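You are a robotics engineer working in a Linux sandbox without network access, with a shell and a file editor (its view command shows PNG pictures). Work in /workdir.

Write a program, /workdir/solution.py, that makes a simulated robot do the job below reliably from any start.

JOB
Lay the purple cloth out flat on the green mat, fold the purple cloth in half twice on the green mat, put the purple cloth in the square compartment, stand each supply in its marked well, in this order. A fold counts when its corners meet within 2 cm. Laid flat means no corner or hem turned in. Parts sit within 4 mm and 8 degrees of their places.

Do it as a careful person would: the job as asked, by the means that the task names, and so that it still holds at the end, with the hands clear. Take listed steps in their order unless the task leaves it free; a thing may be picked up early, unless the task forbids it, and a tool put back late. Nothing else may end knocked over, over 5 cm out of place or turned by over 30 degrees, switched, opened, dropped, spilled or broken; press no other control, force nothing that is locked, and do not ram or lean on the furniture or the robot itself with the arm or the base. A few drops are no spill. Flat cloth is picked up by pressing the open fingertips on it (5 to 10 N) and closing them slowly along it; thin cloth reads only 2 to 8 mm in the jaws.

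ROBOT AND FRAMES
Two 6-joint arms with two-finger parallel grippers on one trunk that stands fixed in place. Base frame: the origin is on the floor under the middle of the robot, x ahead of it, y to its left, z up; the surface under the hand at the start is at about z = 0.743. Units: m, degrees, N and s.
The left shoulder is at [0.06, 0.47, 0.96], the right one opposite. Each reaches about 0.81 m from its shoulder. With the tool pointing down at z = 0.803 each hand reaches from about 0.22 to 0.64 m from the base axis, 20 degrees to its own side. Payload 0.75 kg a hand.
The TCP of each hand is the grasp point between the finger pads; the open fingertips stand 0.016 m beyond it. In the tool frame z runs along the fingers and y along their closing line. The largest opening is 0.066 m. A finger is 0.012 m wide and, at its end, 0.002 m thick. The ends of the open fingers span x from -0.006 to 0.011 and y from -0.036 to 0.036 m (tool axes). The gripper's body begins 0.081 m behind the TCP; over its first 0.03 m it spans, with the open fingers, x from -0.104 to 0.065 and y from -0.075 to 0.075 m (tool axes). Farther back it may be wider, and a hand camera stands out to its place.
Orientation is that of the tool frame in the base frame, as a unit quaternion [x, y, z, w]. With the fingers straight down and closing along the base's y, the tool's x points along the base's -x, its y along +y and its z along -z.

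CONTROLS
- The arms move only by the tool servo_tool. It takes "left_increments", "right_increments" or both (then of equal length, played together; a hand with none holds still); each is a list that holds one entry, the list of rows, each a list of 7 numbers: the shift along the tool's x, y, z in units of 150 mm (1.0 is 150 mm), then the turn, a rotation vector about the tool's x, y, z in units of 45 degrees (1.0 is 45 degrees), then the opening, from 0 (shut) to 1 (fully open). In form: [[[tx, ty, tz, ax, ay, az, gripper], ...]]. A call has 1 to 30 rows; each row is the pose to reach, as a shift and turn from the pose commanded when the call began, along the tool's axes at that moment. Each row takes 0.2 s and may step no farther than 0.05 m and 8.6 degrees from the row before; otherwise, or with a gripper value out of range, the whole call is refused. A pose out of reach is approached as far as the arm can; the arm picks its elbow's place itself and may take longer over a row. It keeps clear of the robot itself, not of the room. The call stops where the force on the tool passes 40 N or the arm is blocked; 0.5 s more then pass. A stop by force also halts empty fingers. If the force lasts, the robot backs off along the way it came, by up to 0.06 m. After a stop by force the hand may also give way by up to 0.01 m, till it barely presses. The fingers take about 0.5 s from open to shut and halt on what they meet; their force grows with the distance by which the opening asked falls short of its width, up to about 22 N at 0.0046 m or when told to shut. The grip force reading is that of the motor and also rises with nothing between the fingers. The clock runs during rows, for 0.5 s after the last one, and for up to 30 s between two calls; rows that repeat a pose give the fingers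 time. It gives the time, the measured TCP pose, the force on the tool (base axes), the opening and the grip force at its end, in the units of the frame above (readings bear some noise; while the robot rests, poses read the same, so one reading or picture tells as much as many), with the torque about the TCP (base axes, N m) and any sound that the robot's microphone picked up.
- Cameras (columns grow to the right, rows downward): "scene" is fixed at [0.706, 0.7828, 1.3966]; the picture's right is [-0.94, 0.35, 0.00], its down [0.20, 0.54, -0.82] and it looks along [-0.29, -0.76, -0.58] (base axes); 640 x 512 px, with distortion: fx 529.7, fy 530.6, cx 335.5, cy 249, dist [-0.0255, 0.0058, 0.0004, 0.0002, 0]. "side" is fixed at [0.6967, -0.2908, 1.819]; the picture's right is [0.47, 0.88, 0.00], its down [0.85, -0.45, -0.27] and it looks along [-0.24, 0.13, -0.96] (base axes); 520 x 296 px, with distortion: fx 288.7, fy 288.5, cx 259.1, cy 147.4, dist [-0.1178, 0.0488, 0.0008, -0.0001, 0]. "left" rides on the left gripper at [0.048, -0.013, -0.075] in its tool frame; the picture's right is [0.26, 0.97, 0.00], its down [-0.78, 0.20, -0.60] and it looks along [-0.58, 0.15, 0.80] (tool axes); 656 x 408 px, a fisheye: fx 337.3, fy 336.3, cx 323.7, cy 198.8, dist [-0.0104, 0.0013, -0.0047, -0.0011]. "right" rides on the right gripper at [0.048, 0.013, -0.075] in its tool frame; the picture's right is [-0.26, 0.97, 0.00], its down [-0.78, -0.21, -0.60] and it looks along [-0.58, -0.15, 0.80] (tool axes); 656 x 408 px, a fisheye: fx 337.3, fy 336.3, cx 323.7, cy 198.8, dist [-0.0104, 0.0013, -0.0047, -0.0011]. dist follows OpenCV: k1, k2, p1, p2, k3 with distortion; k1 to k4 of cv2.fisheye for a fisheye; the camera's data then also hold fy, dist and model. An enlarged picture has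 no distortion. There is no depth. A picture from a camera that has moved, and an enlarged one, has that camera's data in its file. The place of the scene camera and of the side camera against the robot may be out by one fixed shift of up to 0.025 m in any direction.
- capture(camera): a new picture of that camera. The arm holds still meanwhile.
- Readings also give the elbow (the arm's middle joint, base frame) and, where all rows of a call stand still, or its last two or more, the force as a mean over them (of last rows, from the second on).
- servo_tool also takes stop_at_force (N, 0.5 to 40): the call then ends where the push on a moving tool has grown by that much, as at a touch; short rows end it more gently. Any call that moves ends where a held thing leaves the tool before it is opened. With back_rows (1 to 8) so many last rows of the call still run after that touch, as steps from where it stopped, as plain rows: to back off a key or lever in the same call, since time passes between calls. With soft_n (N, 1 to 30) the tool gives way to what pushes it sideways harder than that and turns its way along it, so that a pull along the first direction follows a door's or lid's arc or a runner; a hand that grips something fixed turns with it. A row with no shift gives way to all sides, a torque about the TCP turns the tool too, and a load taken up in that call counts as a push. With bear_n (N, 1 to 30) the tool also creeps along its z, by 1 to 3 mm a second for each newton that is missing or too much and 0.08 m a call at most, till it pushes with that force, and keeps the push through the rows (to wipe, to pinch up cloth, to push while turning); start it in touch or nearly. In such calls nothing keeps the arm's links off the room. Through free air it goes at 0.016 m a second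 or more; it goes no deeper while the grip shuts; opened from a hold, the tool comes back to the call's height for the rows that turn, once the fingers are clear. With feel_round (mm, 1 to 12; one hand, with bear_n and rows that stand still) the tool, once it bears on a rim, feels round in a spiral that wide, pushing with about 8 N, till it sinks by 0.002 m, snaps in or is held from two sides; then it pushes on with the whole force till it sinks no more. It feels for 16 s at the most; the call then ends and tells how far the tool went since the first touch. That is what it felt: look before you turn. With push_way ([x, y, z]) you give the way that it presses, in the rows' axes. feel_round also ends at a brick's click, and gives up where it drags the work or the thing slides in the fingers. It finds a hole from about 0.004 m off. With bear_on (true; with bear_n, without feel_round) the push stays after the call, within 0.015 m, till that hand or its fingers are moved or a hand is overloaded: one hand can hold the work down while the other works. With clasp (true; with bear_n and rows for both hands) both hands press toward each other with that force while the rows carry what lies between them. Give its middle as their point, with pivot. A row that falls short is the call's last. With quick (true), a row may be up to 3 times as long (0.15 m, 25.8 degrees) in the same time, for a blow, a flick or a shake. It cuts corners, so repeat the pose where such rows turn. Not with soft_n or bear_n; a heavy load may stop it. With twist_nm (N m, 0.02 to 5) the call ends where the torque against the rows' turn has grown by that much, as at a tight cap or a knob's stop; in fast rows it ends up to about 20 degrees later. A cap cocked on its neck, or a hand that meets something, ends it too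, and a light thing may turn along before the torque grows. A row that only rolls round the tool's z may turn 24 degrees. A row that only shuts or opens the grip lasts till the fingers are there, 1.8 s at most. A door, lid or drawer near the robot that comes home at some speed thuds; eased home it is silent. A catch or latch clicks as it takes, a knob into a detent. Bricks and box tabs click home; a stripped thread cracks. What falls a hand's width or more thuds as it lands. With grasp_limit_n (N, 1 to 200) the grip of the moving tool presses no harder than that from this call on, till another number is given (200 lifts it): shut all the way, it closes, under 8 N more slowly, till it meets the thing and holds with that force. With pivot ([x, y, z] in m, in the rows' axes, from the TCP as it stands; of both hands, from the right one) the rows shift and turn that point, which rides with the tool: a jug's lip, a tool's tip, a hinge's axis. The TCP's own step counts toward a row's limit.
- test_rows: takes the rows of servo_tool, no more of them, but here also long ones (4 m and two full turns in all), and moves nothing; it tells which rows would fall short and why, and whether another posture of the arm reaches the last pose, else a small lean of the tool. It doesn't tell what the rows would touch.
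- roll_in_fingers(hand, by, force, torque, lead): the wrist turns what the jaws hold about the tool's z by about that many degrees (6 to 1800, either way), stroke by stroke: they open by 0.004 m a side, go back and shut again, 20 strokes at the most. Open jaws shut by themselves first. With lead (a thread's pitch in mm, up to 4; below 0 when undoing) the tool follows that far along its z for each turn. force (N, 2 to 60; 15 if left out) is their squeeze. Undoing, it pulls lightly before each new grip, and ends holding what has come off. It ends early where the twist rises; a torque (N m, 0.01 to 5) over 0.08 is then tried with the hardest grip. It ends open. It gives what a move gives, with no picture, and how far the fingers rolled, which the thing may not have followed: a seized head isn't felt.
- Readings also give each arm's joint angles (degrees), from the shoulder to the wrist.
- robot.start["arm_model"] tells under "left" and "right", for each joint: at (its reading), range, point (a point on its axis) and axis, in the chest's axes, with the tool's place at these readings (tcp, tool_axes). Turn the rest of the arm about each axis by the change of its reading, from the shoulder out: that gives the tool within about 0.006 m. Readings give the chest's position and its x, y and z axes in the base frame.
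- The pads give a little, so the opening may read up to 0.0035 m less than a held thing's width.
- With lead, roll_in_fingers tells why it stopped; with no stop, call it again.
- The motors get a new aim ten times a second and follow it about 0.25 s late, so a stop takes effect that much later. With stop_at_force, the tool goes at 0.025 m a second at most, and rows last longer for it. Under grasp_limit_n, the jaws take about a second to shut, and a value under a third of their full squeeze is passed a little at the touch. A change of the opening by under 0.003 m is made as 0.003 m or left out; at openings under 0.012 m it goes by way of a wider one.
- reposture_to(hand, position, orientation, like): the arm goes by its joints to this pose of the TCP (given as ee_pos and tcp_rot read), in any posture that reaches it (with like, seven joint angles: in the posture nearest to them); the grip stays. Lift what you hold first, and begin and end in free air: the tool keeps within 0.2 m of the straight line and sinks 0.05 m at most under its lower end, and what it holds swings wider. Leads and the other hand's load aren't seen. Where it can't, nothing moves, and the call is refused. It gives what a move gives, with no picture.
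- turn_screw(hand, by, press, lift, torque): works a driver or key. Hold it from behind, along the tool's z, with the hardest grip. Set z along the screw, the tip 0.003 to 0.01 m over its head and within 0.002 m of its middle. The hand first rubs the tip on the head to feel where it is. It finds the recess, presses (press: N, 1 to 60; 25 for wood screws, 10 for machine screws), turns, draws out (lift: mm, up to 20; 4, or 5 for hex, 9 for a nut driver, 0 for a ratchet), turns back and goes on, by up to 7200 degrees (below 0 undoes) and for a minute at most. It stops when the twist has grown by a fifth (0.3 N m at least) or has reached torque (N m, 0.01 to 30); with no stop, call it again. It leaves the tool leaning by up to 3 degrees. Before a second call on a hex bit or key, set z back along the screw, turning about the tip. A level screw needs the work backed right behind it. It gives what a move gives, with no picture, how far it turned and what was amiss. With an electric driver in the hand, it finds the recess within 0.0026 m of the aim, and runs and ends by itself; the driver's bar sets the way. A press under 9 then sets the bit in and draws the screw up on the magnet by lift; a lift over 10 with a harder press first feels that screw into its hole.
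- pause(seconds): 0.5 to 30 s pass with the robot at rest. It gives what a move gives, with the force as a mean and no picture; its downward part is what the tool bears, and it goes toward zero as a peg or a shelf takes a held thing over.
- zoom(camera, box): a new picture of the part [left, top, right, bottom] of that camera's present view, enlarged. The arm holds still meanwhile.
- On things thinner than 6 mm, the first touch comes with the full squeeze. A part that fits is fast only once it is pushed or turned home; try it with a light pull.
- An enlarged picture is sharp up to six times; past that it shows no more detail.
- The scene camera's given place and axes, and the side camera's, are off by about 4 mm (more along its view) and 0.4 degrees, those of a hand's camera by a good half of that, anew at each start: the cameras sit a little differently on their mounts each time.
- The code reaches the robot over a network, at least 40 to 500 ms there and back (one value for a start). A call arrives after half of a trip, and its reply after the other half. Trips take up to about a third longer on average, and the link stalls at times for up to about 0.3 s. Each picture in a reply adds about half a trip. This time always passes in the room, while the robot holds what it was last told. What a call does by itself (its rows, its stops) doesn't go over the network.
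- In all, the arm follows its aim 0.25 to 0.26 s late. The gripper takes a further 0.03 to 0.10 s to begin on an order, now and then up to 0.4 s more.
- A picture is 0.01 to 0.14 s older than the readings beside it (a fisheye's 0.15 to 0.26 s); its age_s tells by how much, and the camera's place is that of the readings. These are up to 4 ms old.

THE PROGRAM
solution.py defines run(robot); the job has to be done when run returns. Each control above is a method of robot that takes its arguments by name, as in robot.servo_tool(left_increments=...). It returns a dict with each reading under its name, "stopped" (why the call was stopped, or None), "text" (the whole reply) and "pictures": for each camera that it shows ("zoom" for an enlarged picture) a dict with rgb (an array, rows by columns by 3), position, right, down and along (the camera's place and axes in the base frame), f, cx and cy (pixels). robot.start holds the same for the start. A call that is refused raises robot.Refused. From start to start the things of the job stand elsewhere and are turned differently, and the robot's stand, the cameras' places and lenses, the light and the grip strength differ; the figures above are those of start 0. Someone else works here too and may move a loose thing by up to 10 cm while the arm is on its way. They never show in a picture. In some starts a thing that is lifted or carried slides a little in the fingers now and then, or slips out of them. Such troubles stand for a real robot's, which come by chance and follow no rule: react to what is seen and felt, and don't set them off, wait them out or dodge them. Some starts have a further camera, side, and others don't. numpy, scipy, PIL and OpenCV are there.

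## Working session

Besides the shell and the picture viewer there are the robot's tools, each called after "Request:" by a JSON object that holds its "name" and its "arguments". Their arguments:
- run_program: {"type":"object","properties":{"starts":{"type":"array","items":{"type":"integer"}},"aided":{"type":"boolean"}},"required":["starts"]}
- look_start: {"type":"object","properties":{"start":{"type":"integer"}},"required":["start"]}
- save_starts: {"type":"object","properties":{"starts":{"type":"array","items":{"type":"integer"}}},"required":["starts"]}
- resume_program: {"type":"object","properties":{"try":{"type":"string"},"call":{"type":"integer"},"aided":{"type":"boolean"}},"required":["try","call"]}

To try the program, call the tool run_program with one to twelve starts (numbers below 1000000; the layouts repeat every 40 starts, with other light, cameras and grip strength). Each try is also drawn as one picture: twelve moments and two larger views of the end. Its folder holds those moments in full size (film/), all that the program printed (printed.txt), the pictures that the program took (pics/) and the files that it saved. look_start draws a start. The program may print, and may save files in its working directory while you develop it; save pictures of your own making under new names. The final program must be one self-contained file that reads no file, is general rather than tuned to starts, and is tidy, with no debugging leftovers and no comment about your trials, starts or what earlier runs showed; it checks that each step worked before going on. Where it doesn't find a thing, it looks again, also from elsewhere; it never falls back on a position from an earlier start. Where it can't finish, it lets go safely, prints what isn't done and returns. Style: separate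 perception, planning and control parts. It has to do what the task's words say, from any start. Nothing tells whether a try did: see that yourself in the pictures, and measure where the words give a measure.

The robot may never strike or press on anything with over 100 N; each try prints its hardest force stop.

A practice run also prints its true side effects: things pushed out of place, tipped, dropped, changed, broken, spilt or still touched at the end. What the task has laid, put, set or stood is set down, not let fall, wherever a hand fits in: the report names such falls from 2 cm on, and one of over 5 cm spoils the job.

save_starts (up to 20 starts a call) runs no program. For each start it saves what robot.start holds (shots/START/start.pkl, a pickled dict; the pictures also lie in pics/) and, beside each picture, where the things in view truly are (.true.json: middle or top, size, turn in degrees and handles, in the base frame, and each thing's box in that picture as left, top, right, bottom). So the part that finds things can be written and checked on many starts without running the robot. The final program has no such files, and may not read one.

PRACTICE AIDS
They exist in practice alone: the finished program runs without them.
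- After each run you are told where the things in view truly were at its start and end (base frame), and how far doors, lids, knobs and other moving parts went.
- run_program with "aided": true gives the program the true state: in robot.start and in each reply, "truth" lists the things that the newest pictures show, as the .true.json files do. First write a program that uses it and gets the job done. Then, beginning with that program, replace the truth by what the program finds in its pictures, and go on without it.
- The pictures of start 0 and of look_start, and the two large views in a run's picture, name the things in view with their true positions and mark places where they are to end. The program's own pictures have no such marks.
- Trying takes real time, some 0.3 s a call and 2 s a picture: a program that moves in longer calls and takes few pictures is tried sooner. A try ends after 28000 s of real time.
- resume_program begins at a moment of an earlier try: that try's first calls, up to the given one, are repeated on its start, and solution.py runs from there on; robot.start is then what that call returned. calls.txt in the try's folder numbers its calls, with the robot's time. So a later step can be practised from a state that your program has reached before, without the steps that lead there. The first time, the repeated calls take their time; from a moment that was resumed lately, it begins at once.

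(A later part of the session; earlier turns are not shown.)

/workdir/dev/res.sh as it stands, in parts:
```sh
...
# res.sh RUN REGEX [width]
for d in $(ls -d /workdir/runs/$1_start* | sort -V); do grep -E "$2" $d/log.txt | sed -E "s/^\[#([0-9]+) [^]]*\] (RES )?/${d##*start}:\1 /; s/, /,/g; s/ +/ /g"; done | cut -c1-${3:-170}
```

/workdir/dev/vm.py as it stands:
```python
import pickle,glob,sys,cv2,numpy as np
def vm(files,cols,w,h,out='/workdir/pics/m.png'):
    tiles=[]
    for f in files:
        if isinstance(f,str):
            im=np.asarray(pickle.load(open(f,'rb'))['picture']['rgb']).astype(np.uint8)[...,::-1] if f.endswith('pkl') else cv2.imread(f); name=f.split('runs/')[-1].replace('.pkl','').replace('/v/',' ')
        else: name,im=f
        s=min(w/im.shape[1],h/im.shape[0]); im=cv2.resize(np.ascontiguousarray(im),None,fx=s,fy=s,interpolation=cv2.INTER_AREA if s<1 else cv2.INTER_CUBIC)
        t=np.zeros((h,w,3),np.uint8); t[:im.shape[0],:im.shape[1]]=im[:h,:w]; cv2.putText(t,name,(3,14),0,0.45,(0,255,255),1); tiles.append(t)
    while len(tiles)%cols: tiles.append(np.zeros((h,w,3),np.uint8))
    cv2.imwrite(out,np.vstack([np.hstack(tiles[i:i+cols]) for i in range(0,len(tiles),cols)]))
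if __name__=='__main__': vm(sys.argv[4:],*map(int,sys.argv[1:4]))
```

```bash
cd /workdir/dev; cat src/50_cloth_plan.py
```

```text
# ======================================================================================
# Planning: holds on the cloth and the ways to lay it
# ======================================================================================
# A hold is a dict from hand to fingertip pose.
#
# In a nip one fingertip presses on the cloth `bite` inside its edge, and the other sweeps up to it along
# `way`: the hem then stands up flat between the jaws. `tips` is the level pose with the tips on the edge.
# A sweep is the reverse: the inner fingertip pins the cloth while the other one strokes it flat up to the edge.
Nip = collections.namedtuple("Nip", "tips way bite layers")

NIP_BITE = 0.022
FLAP = 0.016
PINCH_INSET = 0.017
FARTHEST_HANG = 0.72


def work_centre(mat):
    """The place on the mat for the open cloth that both arms reach best."""
    return np.array([np.clip(0.46, mat[0] - 0.022, mat[0] + 0.026), mat[1] + 0.02, MAT_Z])


def middle_of(hold):
    return np.mean([tips[:3, 3] for tips in hold.values()], 0)


def line_of(hold):
    """From the right hand's fingertips to the left hand's."""
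    return at_height(hold["left"][:3, 3] - hold["right"][:3, 3], 0.0)


def moved(hold, shift):
    return {h: shifted(tips, shift) for h, tips in hold.items()}


def placed(hold, middle, swing):
    """The hold moved to a new middle and turned by so many degrees."""
    move = nudge(np.append(middle - middle_of(hold), UP * math.radians(swing)), middle_of(hold))
    return {h: move @ tips for h, tips in hold.items()}


def widened(hold, extra):
    return {h: shifted(tips, SIDE[h] * unit(line_of(hold)) * extra / 2) for h, tips in hold.items()}


def reachable(arms, hold):
    """The poses in free air, leaning as the reach, the platform and the other hand demand."""
    poses = {}
    for h, tips in hold.items():
        found = arms[h].within_reach(tips, most=70.0)
        poses[h] = (arms[h].reaching(tips[:3, 3], yaw_and_lean(tips[:3, :3])[0]) if found is None
                    else arms[h].off_platform(found))
    if len(poses) == 2:
        near = min(poses, key=lambda h: poses[h][0, 3])
        for _ in range(12):
            if room_between(arms, poses) < HAND_ROOM:
                poses[near] = swung(poses[near], bearing(-SIDE[near] * line_of(poses)), 2.0)
    return poses


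def nip_options(arm, point, inward, bite=NIP_BITE, layers=1, least_tilt=0.0):
    """(cost, nip) for a point on the cloth's edge, the most upright and square to the edge first."""
    options, outward = [], arm.azimuth(point)
    for quarter, skew in itertools.product((90, -90), (0, 10, -10, 20, -20, 32, -32, 46, -46, 65, -65)):
        way, depth = heading(bearing(inward) + skew), bite / math.cos(math.radians(min(abs(skew), 40)))
        farthest = point + way * (depth if way @ heading(outward) > 0 else 0.3 * depth)
        tips = arm.level_pose(farthest if point[0] > 0.35 else point + 0.3 * depth * way, bearing(way) + quarter, least_tilt)
        if tips is not None:
            cost = (skew / 28) ** 2 + (tilt_of(tips[:3, 2]) / 30) ** 2 + abs(wrap(bearing(way) + quarter - outward)) / 600
            options.append((cost, Nip(pose(point, tips[:3, :3]), way, depth, layers)))
    return sorted(options, key=lambda option: option[0])


def astride(nip, opening, step):
    """The pose with the inner fingertip at the nip's bite and the outer one lower by `step`."""
    roll = turn(np.cross(nip.way, UP) * step / max(opening, 0.01))
    return pose(nip.tips[:3, 3] + nip.way * (nip.bite - opening / 2), roll @ nip.tips[:3, :3])


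def closed(nips):
    """The hold in which the nips end."""
    return {h: shifted(nip.tips, nip.way * nip.bite) for h, nip in nips.items()}


def best_pair(arms, options):
    """The cheapest nips for both hands that keep them clear of each other; or None."""
    for pair in sorted(itertools.product(*options), key=lambda pair: pair[0][0] + pair[1][0]):
        nips = {h: nip for h, (_, nip) in zip(HANDS, pair)}
        if min(room_between(arms, hold) for hold in (closed(nips), {h: n.tips for h, n in nips.items()})) > HAND_ROOM:
            return nips
    return None


def edge_options(arm, shape, index, distance, bite, z=MAT_Z):
    """Nip options at that distance along the outline from one of its points."""
    inward = across(unit(shape.along(index, distance + 0.014) - shape.along(index, distance - 0.014)))
    return nip_options(arm, at_height(shape.along(index, distance), z), inward, bite)


def single_nip(arms, shape, index, bite, hands=HANDS, z=MAT_Z):
    """The better hand's nip beside a tip of the outline; or None."""
    options = [(cost - 2 * SIDE[h] * shape.outline[index, 1], {h: nip}) for h in hands for sense in (1, -1)
               for cost, nip in edge_options(arms[h], shape, index, sense * bite, bite, z)[:1]]
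    return min(options, key=lambda option: option[0])[1] if options else None


def double_nip(arms, shape, spots, bite):
    """Nips at two spots (a tip's index and a distance from it), and each hand's yaw for the taut edge; or None."""
    spots = sorted(spots, key=lambda spot: -shape.along(*spot)[1])
    runs = {h: bearing(shape.along(k, d + 0.02 * np.sign(d)) - shape.along(k, d - 0.014 * np.sign(d)))
            for h, (k, d) in zip(HANDS, spots)}
    nips = best_pair(arms, [edge_options(arms[h], shape, *spot, bite) for h, spot in zip(HANDS, spots)])
    if nips is None:
        return None
    return nips, {h: -90 * SIDE[h] * np.sign(-nip.tips[:3, 0] @ heading(runs[h])) for h, nip in nips.items()}


def likely_hems(shape):
    """(log odds, first, last) that the outline runs along one hem between two of its tips, the likeliest first."""
    angles, found = shape.angles(0.016), []
    for pair in itertools.combinations(shape.tips(), 2):
        spots = shape.outline[list(pair)]
        chord, normal = length(spots[1] - spots[0]) / CLOTH_SIDE, across(unit(spots[1] - spots[0]))
        bulge, ends = min((np.abs((shape.stretch(*ends) - spots[0]) @ normal).max(), ends)
                          for ends in (pair, pair[::-1]))
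        blunt = np.maximum(angles[list(pair)] - 95, 0).sum()
        found.append((24 * abs((shape.centre - spots[0]) @ normal) - 5 * bulge - 0.038 * blunt - 0.7
                      - 4 * max(0.93 - chord, 0) - 28 * max(chord - 1.02, 0.5 - chord, 0), *ends))
    return sorted(found, reverse=True)


def farthest_pair(shape):
    """Indices of the outline's two points farthest apart, the one nearer to the robot first."""
    apart = length(shape.outline[:, None] - shape.outline)
    return sorted(np.unravel_index(apart.argmax(), apart.shape), key=lambda k: shape.outline[k, 0])


def unfolding_moves(shape, last_move, last_area, inset):
    """Two-handed holds worth trying on this silhouette, the most promising first."""
    share, hems = shape.area / CLOTH_SIDE ** 2, likely_hems(shape)
    if share > 0.65:
        def merit(odds, first, last):
            chord = shape.outline[last] - shape.outline[first]
            was_held = last_move == "hem" and chord[1] < -0.8 * length(chord)
            return (0.3 * max(odds, 0.0) + 3 - 12 * max(0.98 - length(chord) / CLOTH_SIDE, 0) - was_held
                    - 0.5 * abs(unit(chord)[0]))
        hems = sorted(((merit(*hem), *hem[1:]) for hem in hems if hem[0] > -1.5), reverse=True)
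    stuck = last_move == "hem" and shape.area < min(last_area * 1.1, 0.65 * CLOTH_SIDE ** 2)
    moves = [("hem", [(first, inset), (last, -inset)]) for odds, first, last in hems if odds > -0.3 and not stuck]
    near, far = farthest_pair(shape)
    if last_move != "skew" and length(shape.outline[near] - shape.outline[far]) > 1.06 * CLOTH_SIDE:
        moves += [("skew", [(far, -sense * inset), (near, sense * 0.07)]) for sense in (1, -1)]
    if last_move == "skew":
        moves += [("hem", [(first, inset), (last, -inset)]) for odds, first, last in hems[:1] if odds > -1.0]
    return moves


def squared_up(arms, hold, yaws, middle, share):
    """The hold moved to a new middle, and turned by that share toward lying along y with the given yaws."""
    poses = placed(hold, middle, share * wrap(90 - bearing(line_of(hold))))
    for h, tips in hold.items():
        outward = arms[h].azimuth(tips[:3, 3])
        yaw = outward + wrap(yaw_and_lean(tips[:3, :3])[0] - outward)
        poses[h] = pose(poses[h][:3, 3], tool_axes(yaw + share * (yaws[h] - yaw)))
    return poses


def draping(end, way, drop, run):
    """Holds that draw cloth, hanging `drop` long, over the table along `way` and down to the end poses."""
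    knee = 0.82 * drop
    return [moved(end, UP * height - way * back)
            for back, height in ((run, drop + 0.025), (run - 0.02, drop), (min(knee + 0.02, run - 0.05), knee),
                                 (0.04, 0.035), (0.0, 0.0))]


def is_open(shape):
    """Whether the cloth lies so nearly square that smoothing may do the rest."""
    return shape.area > 0.85 * CLOTH_SIDE ** 2 and shape.sides().min() > 0.28 and shape.faults()[0].max() < 0.032


def is_flat(shape, slack=0.0):
    """Whether no corner or hem is turned in. A corner that merely curls up looks short too, but stays pointed."""
    blunt, wavy = shape.faults()
    blunt += 0.3 * np.maximum(shape.tip_widths() - 0.02, 0.0)
    return shape.sides().min() > 0.324 - slack and blunt.max() < 0.0105 + slack and wavy.max() < 0.0065 + slack


def is_on_mat(shape, mat):
    return (np.abs(shape.quadrangle() - mat[:2]) < MAT_HALF + 0.003).all()


def rough_spots(shape, held_corners=()):
    """(point, inward, bite) of the sweeps that lay out turned or raised corners and hems."""
    corners, (blunt, wavy), sides = shape.quadrangle(), shape.faults(), shape.sides()
    spots = []
    for k, corner in enumerate(corners):
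        if k in held_corners or blunt[k] > 0.0065 or (not held_corners and min(sides[k - 1], sides[k]) < 0.325):
            spots.append((corner, unit(corners.mean(0) - corner), blunt[k]))
        hem = np.linspace(corner, corners[(k + 1) % 4], 40)[4:-4]
        missing = -shape.depth(hem)
        if missing.max() > 0.005 + 0.003 * bool(held_corners):
            spots.append((hem[missing.argmax()], across(unit(hem[-1] - hem[0])), missing.max()))
    return [(at_height(point, MAT_Z), inward, np.clip(2 * missing + 0.022, 0.045, 0.075)) for point, inward, missing in spots]


def sweep_turns(arms, spots):
    """The nips for sweeping the spots, for both hands at once where they have room."""
    queues = {h: [] for h in HANDS}
    for point, inward, bite in spots:
        options = {h: nip_options(arms[h], point, inward, bite) for h in HANDS}
        able = [h for h in HANDS if options[h]]
        if able:
            hand = min(able, key=lambda h: options[h][0][0] - 2 * SIDE[h] * point[1])
            queues[hand].append(options[hand])
    turns = []
    for pair in itertools.zip_longest(*queues.values()):
        both = all(pair) and best_pair(arms, [options[:4] for options in pair])
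        turns += [both] if both else [{h: options[0][1]} for h, options in zip(HANDS, pair) if options]
    return turns


def crease_ends(arms, corners):
    """The hold on the middles of a quadrangle's left and right edges, with the hands as upright as can be; or None."""
    ends = {"left": at_height(corners[0] + corners[3], 2 * MAT_Z) / 2, "right": at_height(corners[1] + corners[2], 2 * MAT_Z) / 2}
    line = unit(ends["left"] - ends["right"])
    for tilts in sorted(itertools.product(range(0, 43, 3), repeat=2), key=lambda pair: pair[0] ** 2 + 4 * pair[1] ** 2):
        hold = {h: pose(ends[h] - SIDE[h] * line * PINCH_INSET, tool_axes(bearing(-line), SIDE[h] * tilt))
                for h, tilt in zip(HANDS, tilts)}
        if room_between(arms, hold) > HAND_ROOM and all(arms[h].manages(hold[h]) for h in HANDS):
            return hold
    return None


def rolled(arms, hold, toward, degrees):
    """The hold with the fingertips swung toward a bearing by so much, or by as much as the reach demands."""
    for angle in np.arange(degrees, 61.0, 2.0):
        poses = {h: swung(tips, toward, angle) for h, tips in hold.items()}
        if all(arms[h].slack(arms[h].wrist(tips)) >= -0.002 for h, tips in poses.items()):
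            break
    return poses


def sliding_course(arm, start, goal, swing):
    """Poses with level fingertips that go from start to goal and turn by so many degrees, leaning the least."""
    yaw, shares = arm.azimuth((start + goal) / 2) - swing / 2, np.linspace(0, 1, 8 + int(abs(swing) / 5))
    for tilt in range(0, 43, 3):
        course = [pose(start + share * (goal - start), tool_axes(yaw + share * swing, tilt)) for share in shares]
        if all(map(arm.manages, course)):
            return course
    raise Setback("the cloth is out of reach")


def skew_of(corners):
    """By how many degrees a quadrangle is turned from lying square with the table."""
    return bearing(corners[2] + corners[3] - corners[0] - corners[1] - across(corners[0] + corners[3] - corners[1] - corners[2]))
```

```bash
cd /workdir/dev; R=../runs/035_start; python3 vm.py 4 400 400 ${R}161/d_121_F1.png ${R}161/d_131_slid.png ${R}161/d_140_slid.png ${R}161/d_157_slid.png ${R}177/d_194_slid.png ${R}177/d_219_slid.png ${R}169/d_126_slid.png ${R}166/d_138_slid.png ${R}171/d_124_slid.png ${R}171/d_148_slid.png ${R}160/d_167_slid.png ${R}160/d_191_slid.png && echo ok
```

```text
ok
```

View /workdir/pics/m.png

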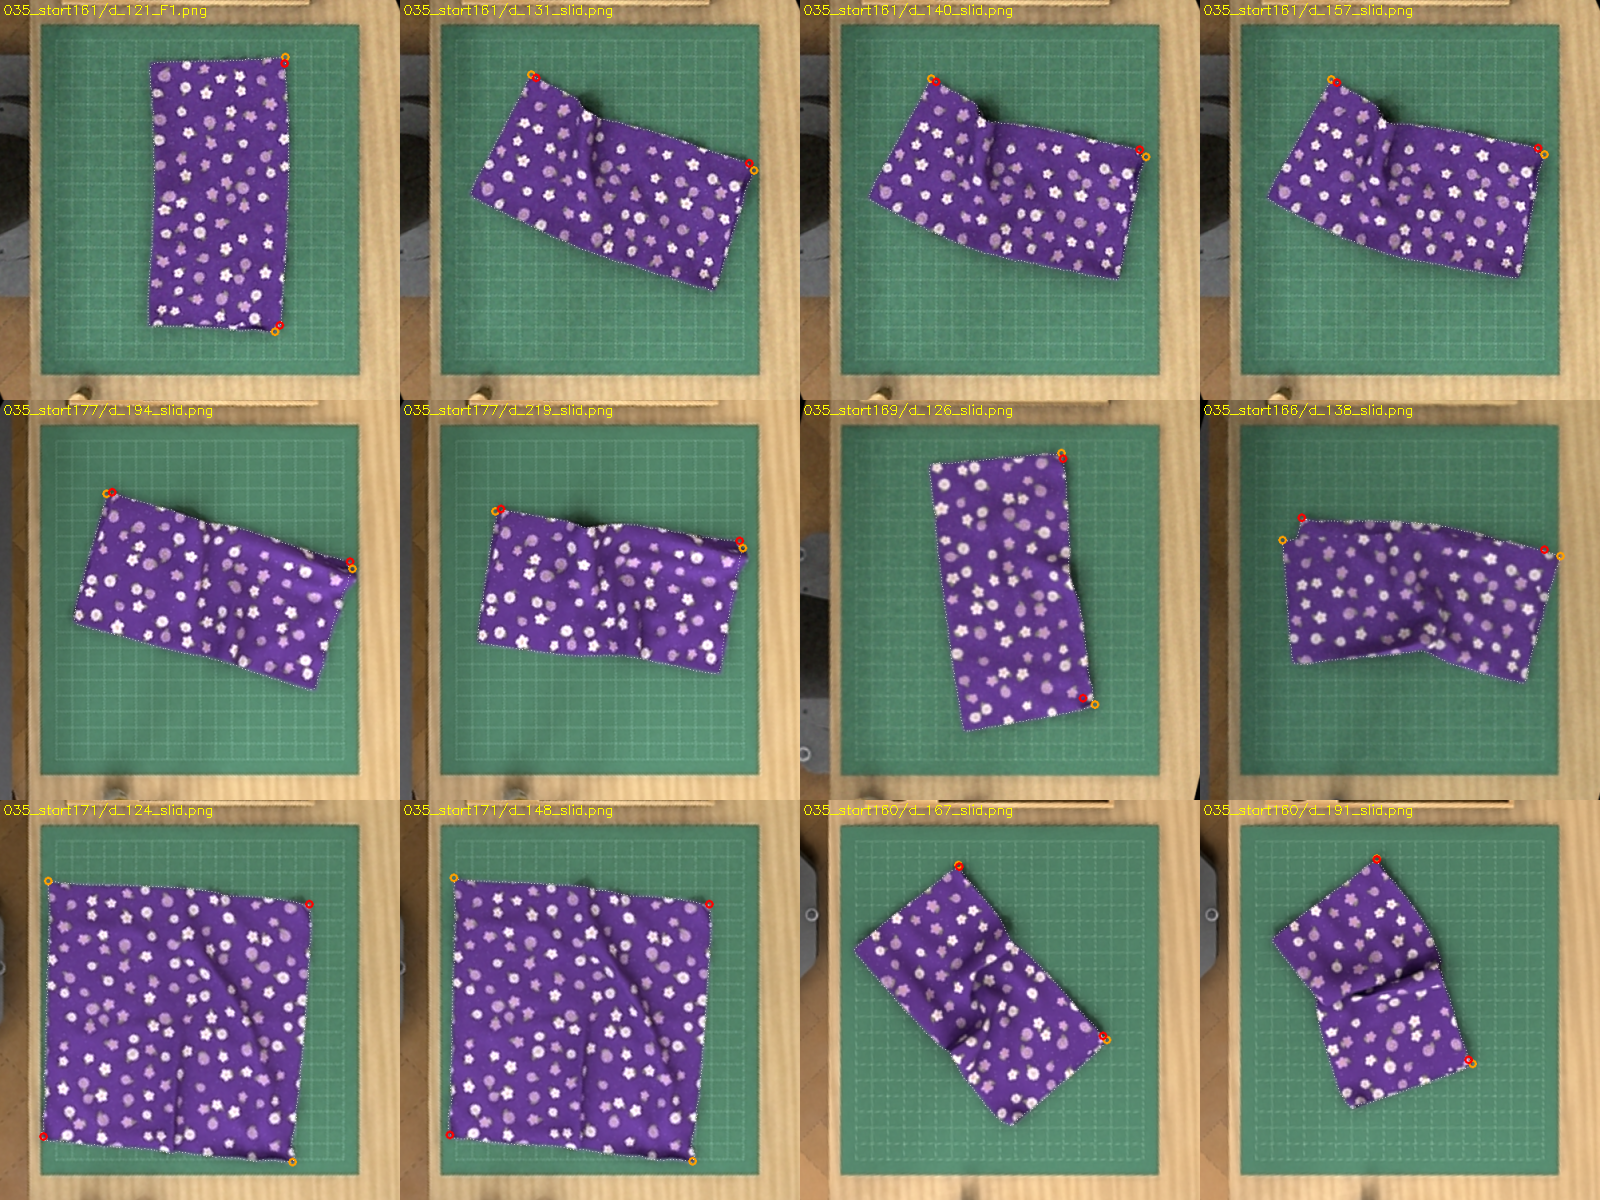

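```bash
cd /workdir/dev; cat off.py | head -40; ls ../shots/1/pics; python3 vm.py 2 800 560 ../shots/1/pics/000_scene.png ../shots/1/pics/000_side.png ../shots/5/pics/000_side.png ../shots/0/pics/000_side.png && echo ok; for s in 160 161 162 164 165 166 167 168 169 177; do grep -E "smoothed" ../runs/035_start$s/log.txt | sed -E "s/^\[#([0-9]+) [^]]*\] RES +/$s:\1 /; s/, /,/g" | awk -F'[: ]' '$2<180' | tail -1; done
```

```text
"""Offline helpers."""
import pickle,glob,sys,cv2,numpy as np
from lib import *
from vm import vm
np.set_printoptions(suppress=True,precision=4,linewidth=200)
def load(f):
    d=pickle.load(open(f,'rb')); v=View(d['picture'],d['frame']); v.pose=d['pose']
    if d['gain'] is not None: v.rgb=v.rgb*d['gain']
    v.d=d; v.mat=d['mat']; v.name=f.split('runs/')[-1].replace('.pkl','').replace('/v/',' ').replace('_start',':'); return v
def tru(v,p): return np.array(p)-np.array(v.d['truth']['green mat']['top'])+v.mat
def corners(v): return tru(v,v.d['truth']['purple cloth']['own_corners'])
def bgr(im): return np.ascontiguousarray(np.clip(im,0,255).astype(np.uint8)[...,::-1])
def above(v,g,z=MAT_Z): return bgr(v.from_above(v.rgb,at_height(g.xy,z)))
def files(p): return sorted(glob.glob('/workdir/runs/'+p))
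def mm(v): return (np.asarray(v)*1000).round().astype(int).tolist()
000_left.json
000_left.png
000_left.true.json
000_right.json
000_right.png
000_right.true.json
000_scene.json
000_scene.png
000_scene.true.json
000_side.json
000_side.png
000_side.true.json
ok
160:135 smoothed 0 [[1,1,6,2],[2,2,2,2]] [336,338,336,328] open 0.99 11 [9,3,9,3]
161:98 smoothed 1 [[2,1,6,5],[4,3,3,2]] [327,337,332,327] open 0.97 12 [1,1,10,1]
162:83 smoothed 0 [[0,1,3,5],[4,2,2,2]] [334,334,334,334] open 0.99 8 [1,1,1,7]
164:97 smoothed 1 [[1,3,4,4],[2,3,5,2]] [334,333,335,335] open 0.99 12 [4,11,9,10]
165:169 smoothed 0 [[3,3,3,5],[2,2,2,2]] [337,329,334,335] open 0.98 10 [10,9,2,1]
166:81 smoothed 0 [[1,6,5,3],[3,2,4,2]] [335,327,332,333] open 0.97 9 [1,1,1,6]
167:87 smoothed 0 [[0,1,3,2],[3,3,2,2]] [333,335,332,330] open 0.97 8 [1,1,1,2]
168:133 smoothed 1 [[1,6,0,3],[2,7,2,3]] [330,325,329,333] open 0.95 15 [6,1,5,1]
169:99 smoothed 1 [[2,3,7,9],[2,2,3,2]] [333,335,336,334] open 1.0 14 [1,9,14,1]
177:162 smoothed 0 [[2,3,3,1],[2,2,3,2]] [336,334,335,332] open 0.99 10 [1,2,3,1]
```

```bash
cd /workdir/dev; cat src/40_arm.py src/60_rig.py
```

```text
# ======================================================================================
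# Planning: the arms' kinematics and reach
# ======================================================================================

FULL_OPENING = 0.066
LOWEST_ELBOW = math.radians(12.5)
MOST_ROLL = 150.0
PLATFORM_ROOM = 0.022
HAND_ROOM = 0.015

# Spheres that cover the gripper: the centre from the fingertips in tool axes, and the radius.
HAND_SPHERES = np.array([[0.0, 0.0, -0.035, 0.028], [0.0, 0.035, -0.075, 0.025], [0.0, -0.035, -0.075, 0.025],
                         [0.0, 0.05, -0.125, 0.035], [0.0, -0.05, -0.125, 0.035], [-0.08, 0.0, -0.125, 0.035],
                         [0.04, 0.0, -0.11, 0.03], [0.0, 0.0, -0.165, 0.045], [0.0, 0.0, -0.215, 0.04]])


class Arm:
    """One arm's geometry, and a learnt model of how its true pose differs from its readings."""

    def __init__(self, model, chest):
        points = carry(chest, np.array(model["point"]))
        self.shoulder = points[1]
        self.upper = length(points[3] - points[1])
        self.fore = length(points[5] - points[3])
        self.hand = length(carry(chest, np.array(model["tcp"])) - points[5])
        self.reach = self.upper + self.fore - 0.014
        self.tip = pose(TIP)
        self.information = np.eye(18)
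        self.error = np.zeros(18)

    def jacobian(self, tool):
        """The tool's twist per radian of each joint, in the elbow-up posture."""
        wrist = tool[:3, 3] - self.hand * tool[:3, 2]
        out = wrist - self.shoulder
        span = min(length(out), self.upper + self.fore - 0.004)
        hinge = unit(np.cross(UP, out))
        rise = math.acos((span ** 2 + self.upper ** 2 - self.fore ** 2) / (2 * span * self.upper))
        elbow = self.shoulder + turn(-hinge * rise) @ unit(out) * self.upper
        forearm = unit(wrist - elbow)
        axes = np.array([UP, hinge, hinge, forearm, unit(np.cross(forearm, tool[:3, 2])), tool[:3, 2]])
        pivots = np.array([self.shoulder, self.shoulder, elbow, wrist, wrist, wrist])
        return np.vstack([np.cross(axes, tool[:3, 3] - pivots).T, axes.T])

    def error_basis(self, tool):
        """Twists from one standard deviation of each joint offset, tool offset and base offset."""
        zero, one, axes = np.zeros((3, 3)), np.eye(3), tool[:3, :3]
        lever = np.cross(one, tool[:3, 3] - self.shoulder).T
        return np.hstack([self.jacobian(tool) * [0.01, 0.01, 0.015, 0.04, 0.03, 0.04],
                          np.vstack([axes, zero]) * 0.005, np.vstack([zero, axes]) * 0.01,
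                          np.vstack([one, zero]) * 0.02, np.vstack([lever, one]) * 0.015])

    def correction(self, reading):
        return nudge(self.error_basis(reading) @ self.error, reading[:3, 3])

    def certainty(self, reading):
        basis = self.error_basis(reading)
        spread = basis @ np.linalg.solve(self.information, basis.T)
        return np.linalg.inv(spread + np.linalg.inv(twist_prior(0.001, 0.2)))

    def learn(self, reading, twist, information):
        """Take in a sighting that found the corrected pose still off by `twist`."""
        basis = self.error_basis(reading)
        total = twist_between(reading, nudge(twist, reading[:3, 3]) @ self.correction(reading) @ reading)
        noise = np.linalg.inv(information + twist_prior(0.1, 20)) + np.linalg.inv(twist_prior(0.00025, 0.06))
        weighted = basis.T @ np.linalg.inv(noise)
        self.information += weighted @ basis
        self.error += np.linalg.solve(self.information, weighted @ (total - basis @ self.error))

    def tips_at(self, reading):
        return self.correction(reading) @ reading @ self.tip

    def reading_for(self, tips):
        tool = tips @ np.linalg.inv(self.tip)
        reading = tool
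        for _ in range(3):
            reading = np.linalg.inv(self.correction(reading)) @ tool
        return reading

    def azimuth(self, point):
        return bearing(np.asarray(point)[:2] - self.shoulder[:2])

    def wrist(self, tips):
        """Where the joint readings have the wrist at this fingertip pose."""
        return carry(self.reading_for(tips), [0.0, 0.0, -self.hand])

    def slack(self, wrists):
        """How much farther out the wrist could be, given the arm's length and the shoulder's range."""
        out = wrists - self.shoulder
        r, z = length(out[..., :2]), out[..., 2]
        from_elbow = np.hypot(r - self.upper * math.cos(LOWEST_ELBOW), z - self.upper * math.sin(LOWEST_ELBOW))
        low = z < r * math.tan(LOWEST_ELBOW)
        return np.minimum(self.reach - np.hypot(r, z), np.where(low, self.fore - from_elbow, 1.0))

    def within_reach(self, tips, toward=None, most=80.0):
        """The pose with its tips swung toward a bearing just as far as the reach demands; or None."""
        point, wrist = tips[:3, 3], self.wrist(tips)
        if self.slack(wrist) >= -0.002:
            return tips
        hinge = np.cross(heading(self.azimuth(point) if toward is None else toward), UP)
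        swings = turn(np.radians(np.arange(0.0, most + 0.1, 0.5))[:, None] * hinge)
        backs = swings @ tips[:3, 2] * -(self.hand + TIP[2])
        best = 0
        for _ in range(2):
            best = np.minimum(self.slack(wrist + backs - backs[best]), 0.0).argmax()
            found = pose(point, swings[best] @ tips[:3, :3])
            wrist = self.wrist(found)
        return found if self.slack(wrist) >= -0.002 else None

    def reaching(self, point, yaw=None, least_tilt=0.0):
        """A fingertip pose in free air, at the point or else as near to it as the arm gets."""
        outward = self.azimuth(point)
        axes = tool_axes(outward if yaw is None else yaw, least_tilt, outward)
        most = np.interp(point[2] - MAT_Z, [0.0, 0.12], [42.0, 68.0]) - least_tilt
        for short in np.arange(0.0, 0.5, 0.005):
            found = self.within_reach(pose(point - short * heading(outward), axes), most=max(most, 0.0))
            if found is not None:
                return self.off_platform(found)
        raise Setback("a place is out of reach")

    def level_pose(self, point, yaw, least_tilt=0.0):
        """A pose with both fingertips at the point's height that the arm reaches, clear of its platform; or None."""
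        outward = self.azimuth(point)
        tips = self.within_reach(pose(point, tool_axes(yaw, least_tilt)), outward + wrap(yaw - outward, 180.0),
                                 43.0 - least_tilt)
        if tips is None or abs(wrap(yaw - outward)) > MOST_ROLL:
            return None
        tips = self.off_platform(tips, 180.0 + wrap(yaw, 180.0))
        return tips if self.room_from_platform(tips) > PLATFORM_ROOM else None

    def manages(self, tips):
        """Whether the arm can take this very pose."""
        outward, (yaw, lean) = self.azimuth(tips[:3, 3]), yaw_and_lean(tips[:3, :3])
        return (self.slack(self.wrist(tips)) >= -0.002 and abs(wrap(yaw - outward)) < MOST_ROLL and length(lean) < 50
                and lean @ heading(outward) > -25 and self.room_from_platform(tips) > PLATFORM_ROOM)

    def straight_way(self, start, end, count):
        """Poses on the straight way between two, within reach and with the wrist rolling within its range."""
        ends = []
        for t in (start, end):
            yaw, lean = yaw_and_lean(t[:3, :3])
            outward = self.azimuth(t[:3, 3])
            ends.append(np.array([*t[:3, 3], outward + wrap(yaw - outward), *lean[:2]]))
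        way = [pose(v[:3], tool_axes(v[3], length(v[4:]), bearing(v[4:]))) for v in np.linspace(*ends, count + 1)[1:]]
        reached = [self.within_reach(t, most=30.0) for t in way[:-1]]
        return [t if r is None else r for t, r in zip(way, reached)] + [end]

    def spheres(self, tips):
        """Spheres that cover the gripper and the forearm."""
        wrist = carry(tips, HAND_SPHERES[-1, :3])
        back = unit(0.3 * UP - heading(self.azimuth(wrist)))
        centres = np.vstack([carry(tips, HAND_SPHERES[:, :3]), wrist + np.outer([0.06, 0.12, 0.18, 0.24], back)])
        return centres, np.append(HAND_SPHERES[:, 3], [0.04] * 4)

    def room_from_platform(self, tips):
        """The gripper's distance from the platform that carries the arms."""
        beyond = carry(self.reading_for(tips) @ self.tip, HAND_SPHERES[:, :3]) - self.shoulder - [0.11, 0.0, -0.125]
        return (length(np.maximum(beyond[:, ::2], 0.0)) - HAND_SPHERES[:, 3]).min()

    def off_platform(self, tips, toward=180.0):
        """The pose with its tips swung toward a bearing just as far as the platform demands."""
        poses = (swung(tips, toward, tilt) for tilt in range(0, 31, 2))
        return next((t for t in poses if self.room_from_platform(t) > PLATFORM_ROOM), tips)


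def room_between(arms, poses):
    (a, a_radii), (b, b_radii) = (arms[h].spheres(poses[h]) for h in HANDS)
    return (length(a[:, None] - b) - a_radii[:, None] - b_radii).min()
# ======================================================================================
# Control: motion and cameras
# ======================================================================================

ROW_SHIFT = 0.049
ROW_TURN = math.radians(8.4)
CALL_ROWS = 30
EMPTY_GAP = 0.0007
LARGEST_SHORTFALL = 0.07
JOINT_FRICTION = np.radians([0.15, 0.0, 0.5, 0.25, 0.3, 0.3])
FRICTION_PER_METRE = np.radians([0.0, 2.6, 0.0, 0.0, 0.0, 0.0])
JOINT_DROOP = np.radians([0.0, 0.45, 0.0, 0.0, 0.0, 0.0])
DROOP_PER_METRE = np.radians([0.0, -2.7, 0.0, 0.0, 0.0, 0.0])
JOINT_STIFFNESS = np.array([150.0, 500.0, 420.0, 40.0, 80.0, 40.0])
USUAL_POSTURE = [0.0, 0.0, 0.0, 90.0, 0.0, 80.0, 0.0]


class Rig:
    """Moves the fingertips to true poses in the table frame and takes corrected pictures.

    The table frame is the base frame, turned about the mat's middle to lie square with the mat.
    """

    def __init__(self, robot):
        self.robot = robot
        self.state = robot.start
        self.fixed = [c for c in ("scene", "side") if c in robot.start["pictures"]]
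        self.gain = {}
        self.camera_fix = {c: np.eye(4) for c in self.fixed}
        self.opening = {h: float(np.clip(self.state[h + "_opening"], 0, FULL_OPENING)) for h in HANDS}
        self.droop = {h: JOINT_DROOP.copy() for h in HANDS}
        self.adrift = set()
        self.set_frame(np.eye(4))
        self.command = {h: self.base_reading(h) for h in HANDS}

    def set_frame(self, frame):
        self.frame = frame
        start = self.robot.start
        chest = frame @ pose(start["chest position"], np.array(start["chest axes"]).T)
        self.arms = {h: Arm(start["arm_model"][h], chest) for h in HANDS}

    # ---- readings

    def base_reading(self, hand):
        return pose(self.state[hand + "_ee_pos"], Rotation.from_quat(self.state[hand + "_tcp_rot"]).as_matrix())

    def reading(self, hand):
        return self.frame @ self.base_reading(hand)

    def tips(self, hand):
        return self.arms[hand].tips_at(self.reading(hand))

    def place(self, hand):
        return self.tips(hand)[:3, 3]

    def gap(self, hand):
        return self.state[hand + "_opening"]

    def force(self, hand):
        return self.frame[:3, :3] @ self.state.get(hand + "_mean force", self.state[hand + "_force"])

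    # ---- motion

    def pause(self, seconds=0.5):
        self.state = self.robot.pause(seconds=seconds)

    def commands_for(self, hand, path, rest):
        """Base-frame commands that lead the joints by their friction and droop along a fingertip path."""
        arm, before, commands = self.arms[hand], self.reading(hand), []
        for tips in path:
            aim = arm.reading_for(tips)
            jacobian, lever = arm.jacobian(aim), length((aim[:3, 3] - arm.shoulder)[:2])
            friction = JOINT_FRICTION + FRICTION_PER_METRE * lever
            droop = self.droop[hand] + DROOP_PER_METRE * lever
            travel = np.linalg.lstsq(jacobian, twist_between(before, aim), rcond=0.01)[0]
            commands.append(nudge(jacobian @ (friction * np.tanh(2 * travel / friction) + droop), aim[:3, 3]) @ aim)
            before = aim
        if rest:
            commands += [commands[-1], nudge(jacobian @ droop, before[:3, 3]) @ before]
        return [np.linalg.inv(self.frame) @ c for c in commands]

    def split(self, rows):
        """Rows of (command, opening) by hand, divided so that each step is within the limits."""
        steps, before = [], self.command
        for row in rows:
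            moves = {h: twist_between(before[h], command) for h, (command, _) in row.items()}
            parts = int(max(max(length(m[:3]) / ROW_SHIFT, length(m[3:]) / ROW_TURN) for m in moves.values())) + 1
            steps += [{h: (nudge(moves[h] * part / parts, before[h][:3, 3]) @ before[h], row[h][1]) for h in row}
                      for part in range(1, parts + 1)]
            before = {h: row[h][0] for h in row}
        return steps

    def send(self, commands, opening, **options):
        """Play base-frame commands with an opening, or one a row. A slip or a slight shortfall does not end them."""
        widths = {h: np.atleast_1d(self.opening[h] if opening is None else opening) for h in commands}
        rows = [{h: (command, widths[h][min(k, len(widths[h]) - 1)]) for h, command in zip(commands, row)}
                for k, row in enumerate(zip(*commands.values()))]
        rows, stalls = self.split(rows), 0
        while rows:
            increments, count = {}, len(rows)
            for h in commands:
                origin, listed = np.linalg.inv(self.command[h]), []
                for row in rows[:CALL_ROWS]:
                    self.command[h], self.opening[h] = row[h]
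                    step = origin @ self.command[h]
                    listed.append([*(step[:3, 3] / 0.15), *(np.degrees(turn_vector(step[:3, :3])) / 45),
                                   np.clip(self.opening[h] / FULL_OPENING, 0, 1)])
                increments[h + "_increments"] = [np.array(listed).tolist()]
            self.state = self.robot.servo_tool(**increments, **options)
            rows = self.split(rows[self.rows_played(commands):])
            stalls += len(rows) >= count
            if stalls > 3:
                raise Setback("an arm cannot go on")

    def rows_played(self, hands):
        """How many rows of the last call are done with; raises Setback if the arms met an obstacle."""
        text = self.state["text"]
        ended = re.search(r"(?:stopped in|as far as the arm can:) row (\d+)", text)
        if not ended and not self.state["stopped"]:
            return CALL_ROWS
        self.command.update({h: self.base_reading(h) for h in hands})
        self.adrift.update(hands)
        if self.state["stopped"]:
            if not ended or "held thing left" not in text:
                raise Setback("an arm met an obstacle")
            return max(int(ended.group(1)) - 1, 1)
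        if max(map(float, re.findall(r"short by ([\d.]+) m", text)), default=0.0) > LARGEST_SHORTFALL:
            raise Setback("a place is out of reach")
        return int(ended.group(1))

    def reposture(self, hand, tips):
        """Go by the joints to a pose in free air; after that the commanded pose is known exactly."""
        command = self.commands_for(hand, [tips], True)[-1]
        try:
            self.state = self.robot.reposture_to(hand=hand, position=command[:3, 3].tolist(), like=USUAL_POSTURE,
                                                 orientation=Rotation.from_matrix(command[:3, :3]).as_quat().tolist())
        except self.robot.Refused:
            return
        self.command[hand] = self.base_reading(hand) if self.state["stopped"] else command
        self.adrift.discard(hand)

    def follow(self, paths, opening=None, rest=False, **options):
        """Play fingertip paths of equal length, one pose a row. With `rest` the arms end without drift."""
        self.send({h: self.commands_for(h, path, rest) for h, path in paths.items()}, opening, **options)

    def route(self, stops, pace=0.045):
        """Paths through each hand's list of poses, the hands passing their n-th poses together."""
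        paths = {h: [self.tips(h)] for h in stops}
        for leg in zip(*stops.values()):
            moves = [twist_between(paths[h][-1], t) for h, t in zip(stops, leg)]
            count = int(max(max(length(m[:3]) / pace, length(m[3:]) / (0.92 * ROW_TURN)) for m in moves)) + 1
            for h, t in zip(stops, leg):
                paths[h] += self.arms[h].straight_way(paths[h][-1], t, count)
        return {h: path[1:] for h, path in paths.items()}

    def go(self, stops, opening=None, pace=0.045, rest=False, **options):
        """Move through free air; coming to rest also teaches how far the joints droop."""
        self.follow(self.route(stops, pace), opening, rest, **options)
        if rest and not self.state["stopped"] and "out of reach" not in self.state["text"]:
            for h, poses in stops.items():
                self.droop[h] += 0.7 * np.clip(self.joint_error(h, poses[-1]), -0.04, 0.04)

    def joint_error(self, hand, tips):
        aim = self.arms[hand].reading_for(tips)
        return np.linalg.lstsq(self.arms[hand].jacobian(aim), twist_between(self.reading(hand), aim), rcond=0.01)[0]

    def settle(self, goals, tolerance, tries=3):
        """Correct the hands' poses until their fingertips are within the tolerance."""
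        for _ in range(tries):
            if all(length(self.place(h) - t[:3, 3]) < tolerance for h, t in goals.items()):
                break
            self.go({h: [t] for h, t in goals.items()}, rest=True)

    def work(self, twists, opening=None, **options):
        """Play twists about the fingertips from the present commands, one a row, as for pressing or gripping."""
        back = np.linalg.inv(self.frame)
        self.send({h: [back @ nudge(twist, self.place(h)) @ self.frame @ self.command[h] for twist in rows]
                   for h, rows in twists.items()}, opening, **options)

    def push(self, shifts, opening=None, **options):
        """Play a shift, or one a row, from the present commands."""
        self.work({h: np.pad(np.atleast_2d(rows), ((0, 0), (0, 3))) for h, rows in shifts.items()}, opening, **options)

    def grip(self, hands, opening, **options):
        self.push({h: np.zeros((np.size(opening), 3)) for h in hands}, opening, **options)

    def give(self, hand, force):
        """The shift of the command that makes the soft joints exert this force at the fingertips."""
        lever = self.arms[hand].jacobian(self.reading(hand))[:3]
        return lever @ (lever.T @ force / JOINT_STIFFNESS)

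    # ---- pictures

    def develop(self, camera, picture):
        view = View(picture, self.frame)
        fix = self.camera_fix[camera] if camera in self.fixed else self.arms[camera].correction(self.reading(camera))
        view.pose = fix @ view.nominal
        if self.gain.get(camera) is None:
            self.gain[camera] = colour_gain(view)
        if self.gain[camera] is not None:
            view.rgb = view.rgb * self.gain[camera]
        return view

    def first_view(self, camera):
        return self.develop(camera, self.robot.start["pictures"][camera])

    def look(self, camera):
        return self.develop(camera, self.robot.capture(camera=camera)["pictures"][camera])

    def look_at(self, camera, points):
        """A fixed camera's picture, enlarged to the part that holds the points."""
        whole = self.first_view(camera)
        pixels = whole.project(points)
        low = np.clip(pixels.min(0), 0, whole.size - 40)
        high = np.clip(pixels.max(0), low + 40, whole.size)
        box = [int(v) for v in (*low, *high)]
        return self.develop(camera, self.robot.zoom(camera=camera, box=box)["pictures"]["zoom"])


def holding(rig, hands):
    return all(rig.opening[h] == 0.0 and rig.gap(h) > EMPTY_GAP for h in hands)


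def parking_pose(rig, hand):
    arm = rig.arms[hand]
    return pose(at_height(arm.shoulder + 0.30 * heading(8 * SIDE[hand]), MAT_Z + 0.26), tool_axes())


def park(rig, hands=HANDS):
    """Raise the hands and swing them out of the fixed cameras' view of the mat."""
    stops = {}
    for h in hands:
        raised = at_height(rig.place(h), max(rig.place(h)[2], MAT_Z + 0.13))
        yaw, lean = yaw_and_lean(rig.tips(h)[:3, :3])
        stops[h] = [rig.arms[h].reaching(raised, yaw, length(lean)), parking_pose(rig, h)]
    if stops:
        with contextlib.suppress(Setback):
            rig.go(stops)
    for h in rig.adrift.intersection(hands):
        rig.reposture(h, parking_pose(rig, h))


def retreat(rig, mat):
    """After a setback: set down on the mat whatever the hands still hold, let go and park them."""
    full = [h for h in HANDS if holding(rig, [h])]
    for h in set(HANDS).difference(full):
        park(rig, [h])
    if full:
        stops = {}
        for h in full:
            here, yaw = rig.place(h), yaw_and_lean(rig.tips(h)[:3, :3])[0]
            there = mat + [-0.05, 0.1 * SIDE[h], 0.03]
            if (np.abs(here - mat)[:2] < MAT_HALF - 0.03).all():
                there[:2] = here[:2]
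            high = max(here[2], MAT_Z + 0.09)
            stops[h] = [rig.arms[h].reaching(p, yaw) for p in (at_height(here, high), at_height(there, high), there)]
        holds = [reachable(rig.arms, dict(zip(full, poses))) for poses in zip(*stops.values())]
        rig.go({h: [hold[h] for hold in holds] for h in full}, pace=0.03)
        rig.grip(full, max(rig.gap(h) for h in full) + 0.02)
        park(rig, full)
```

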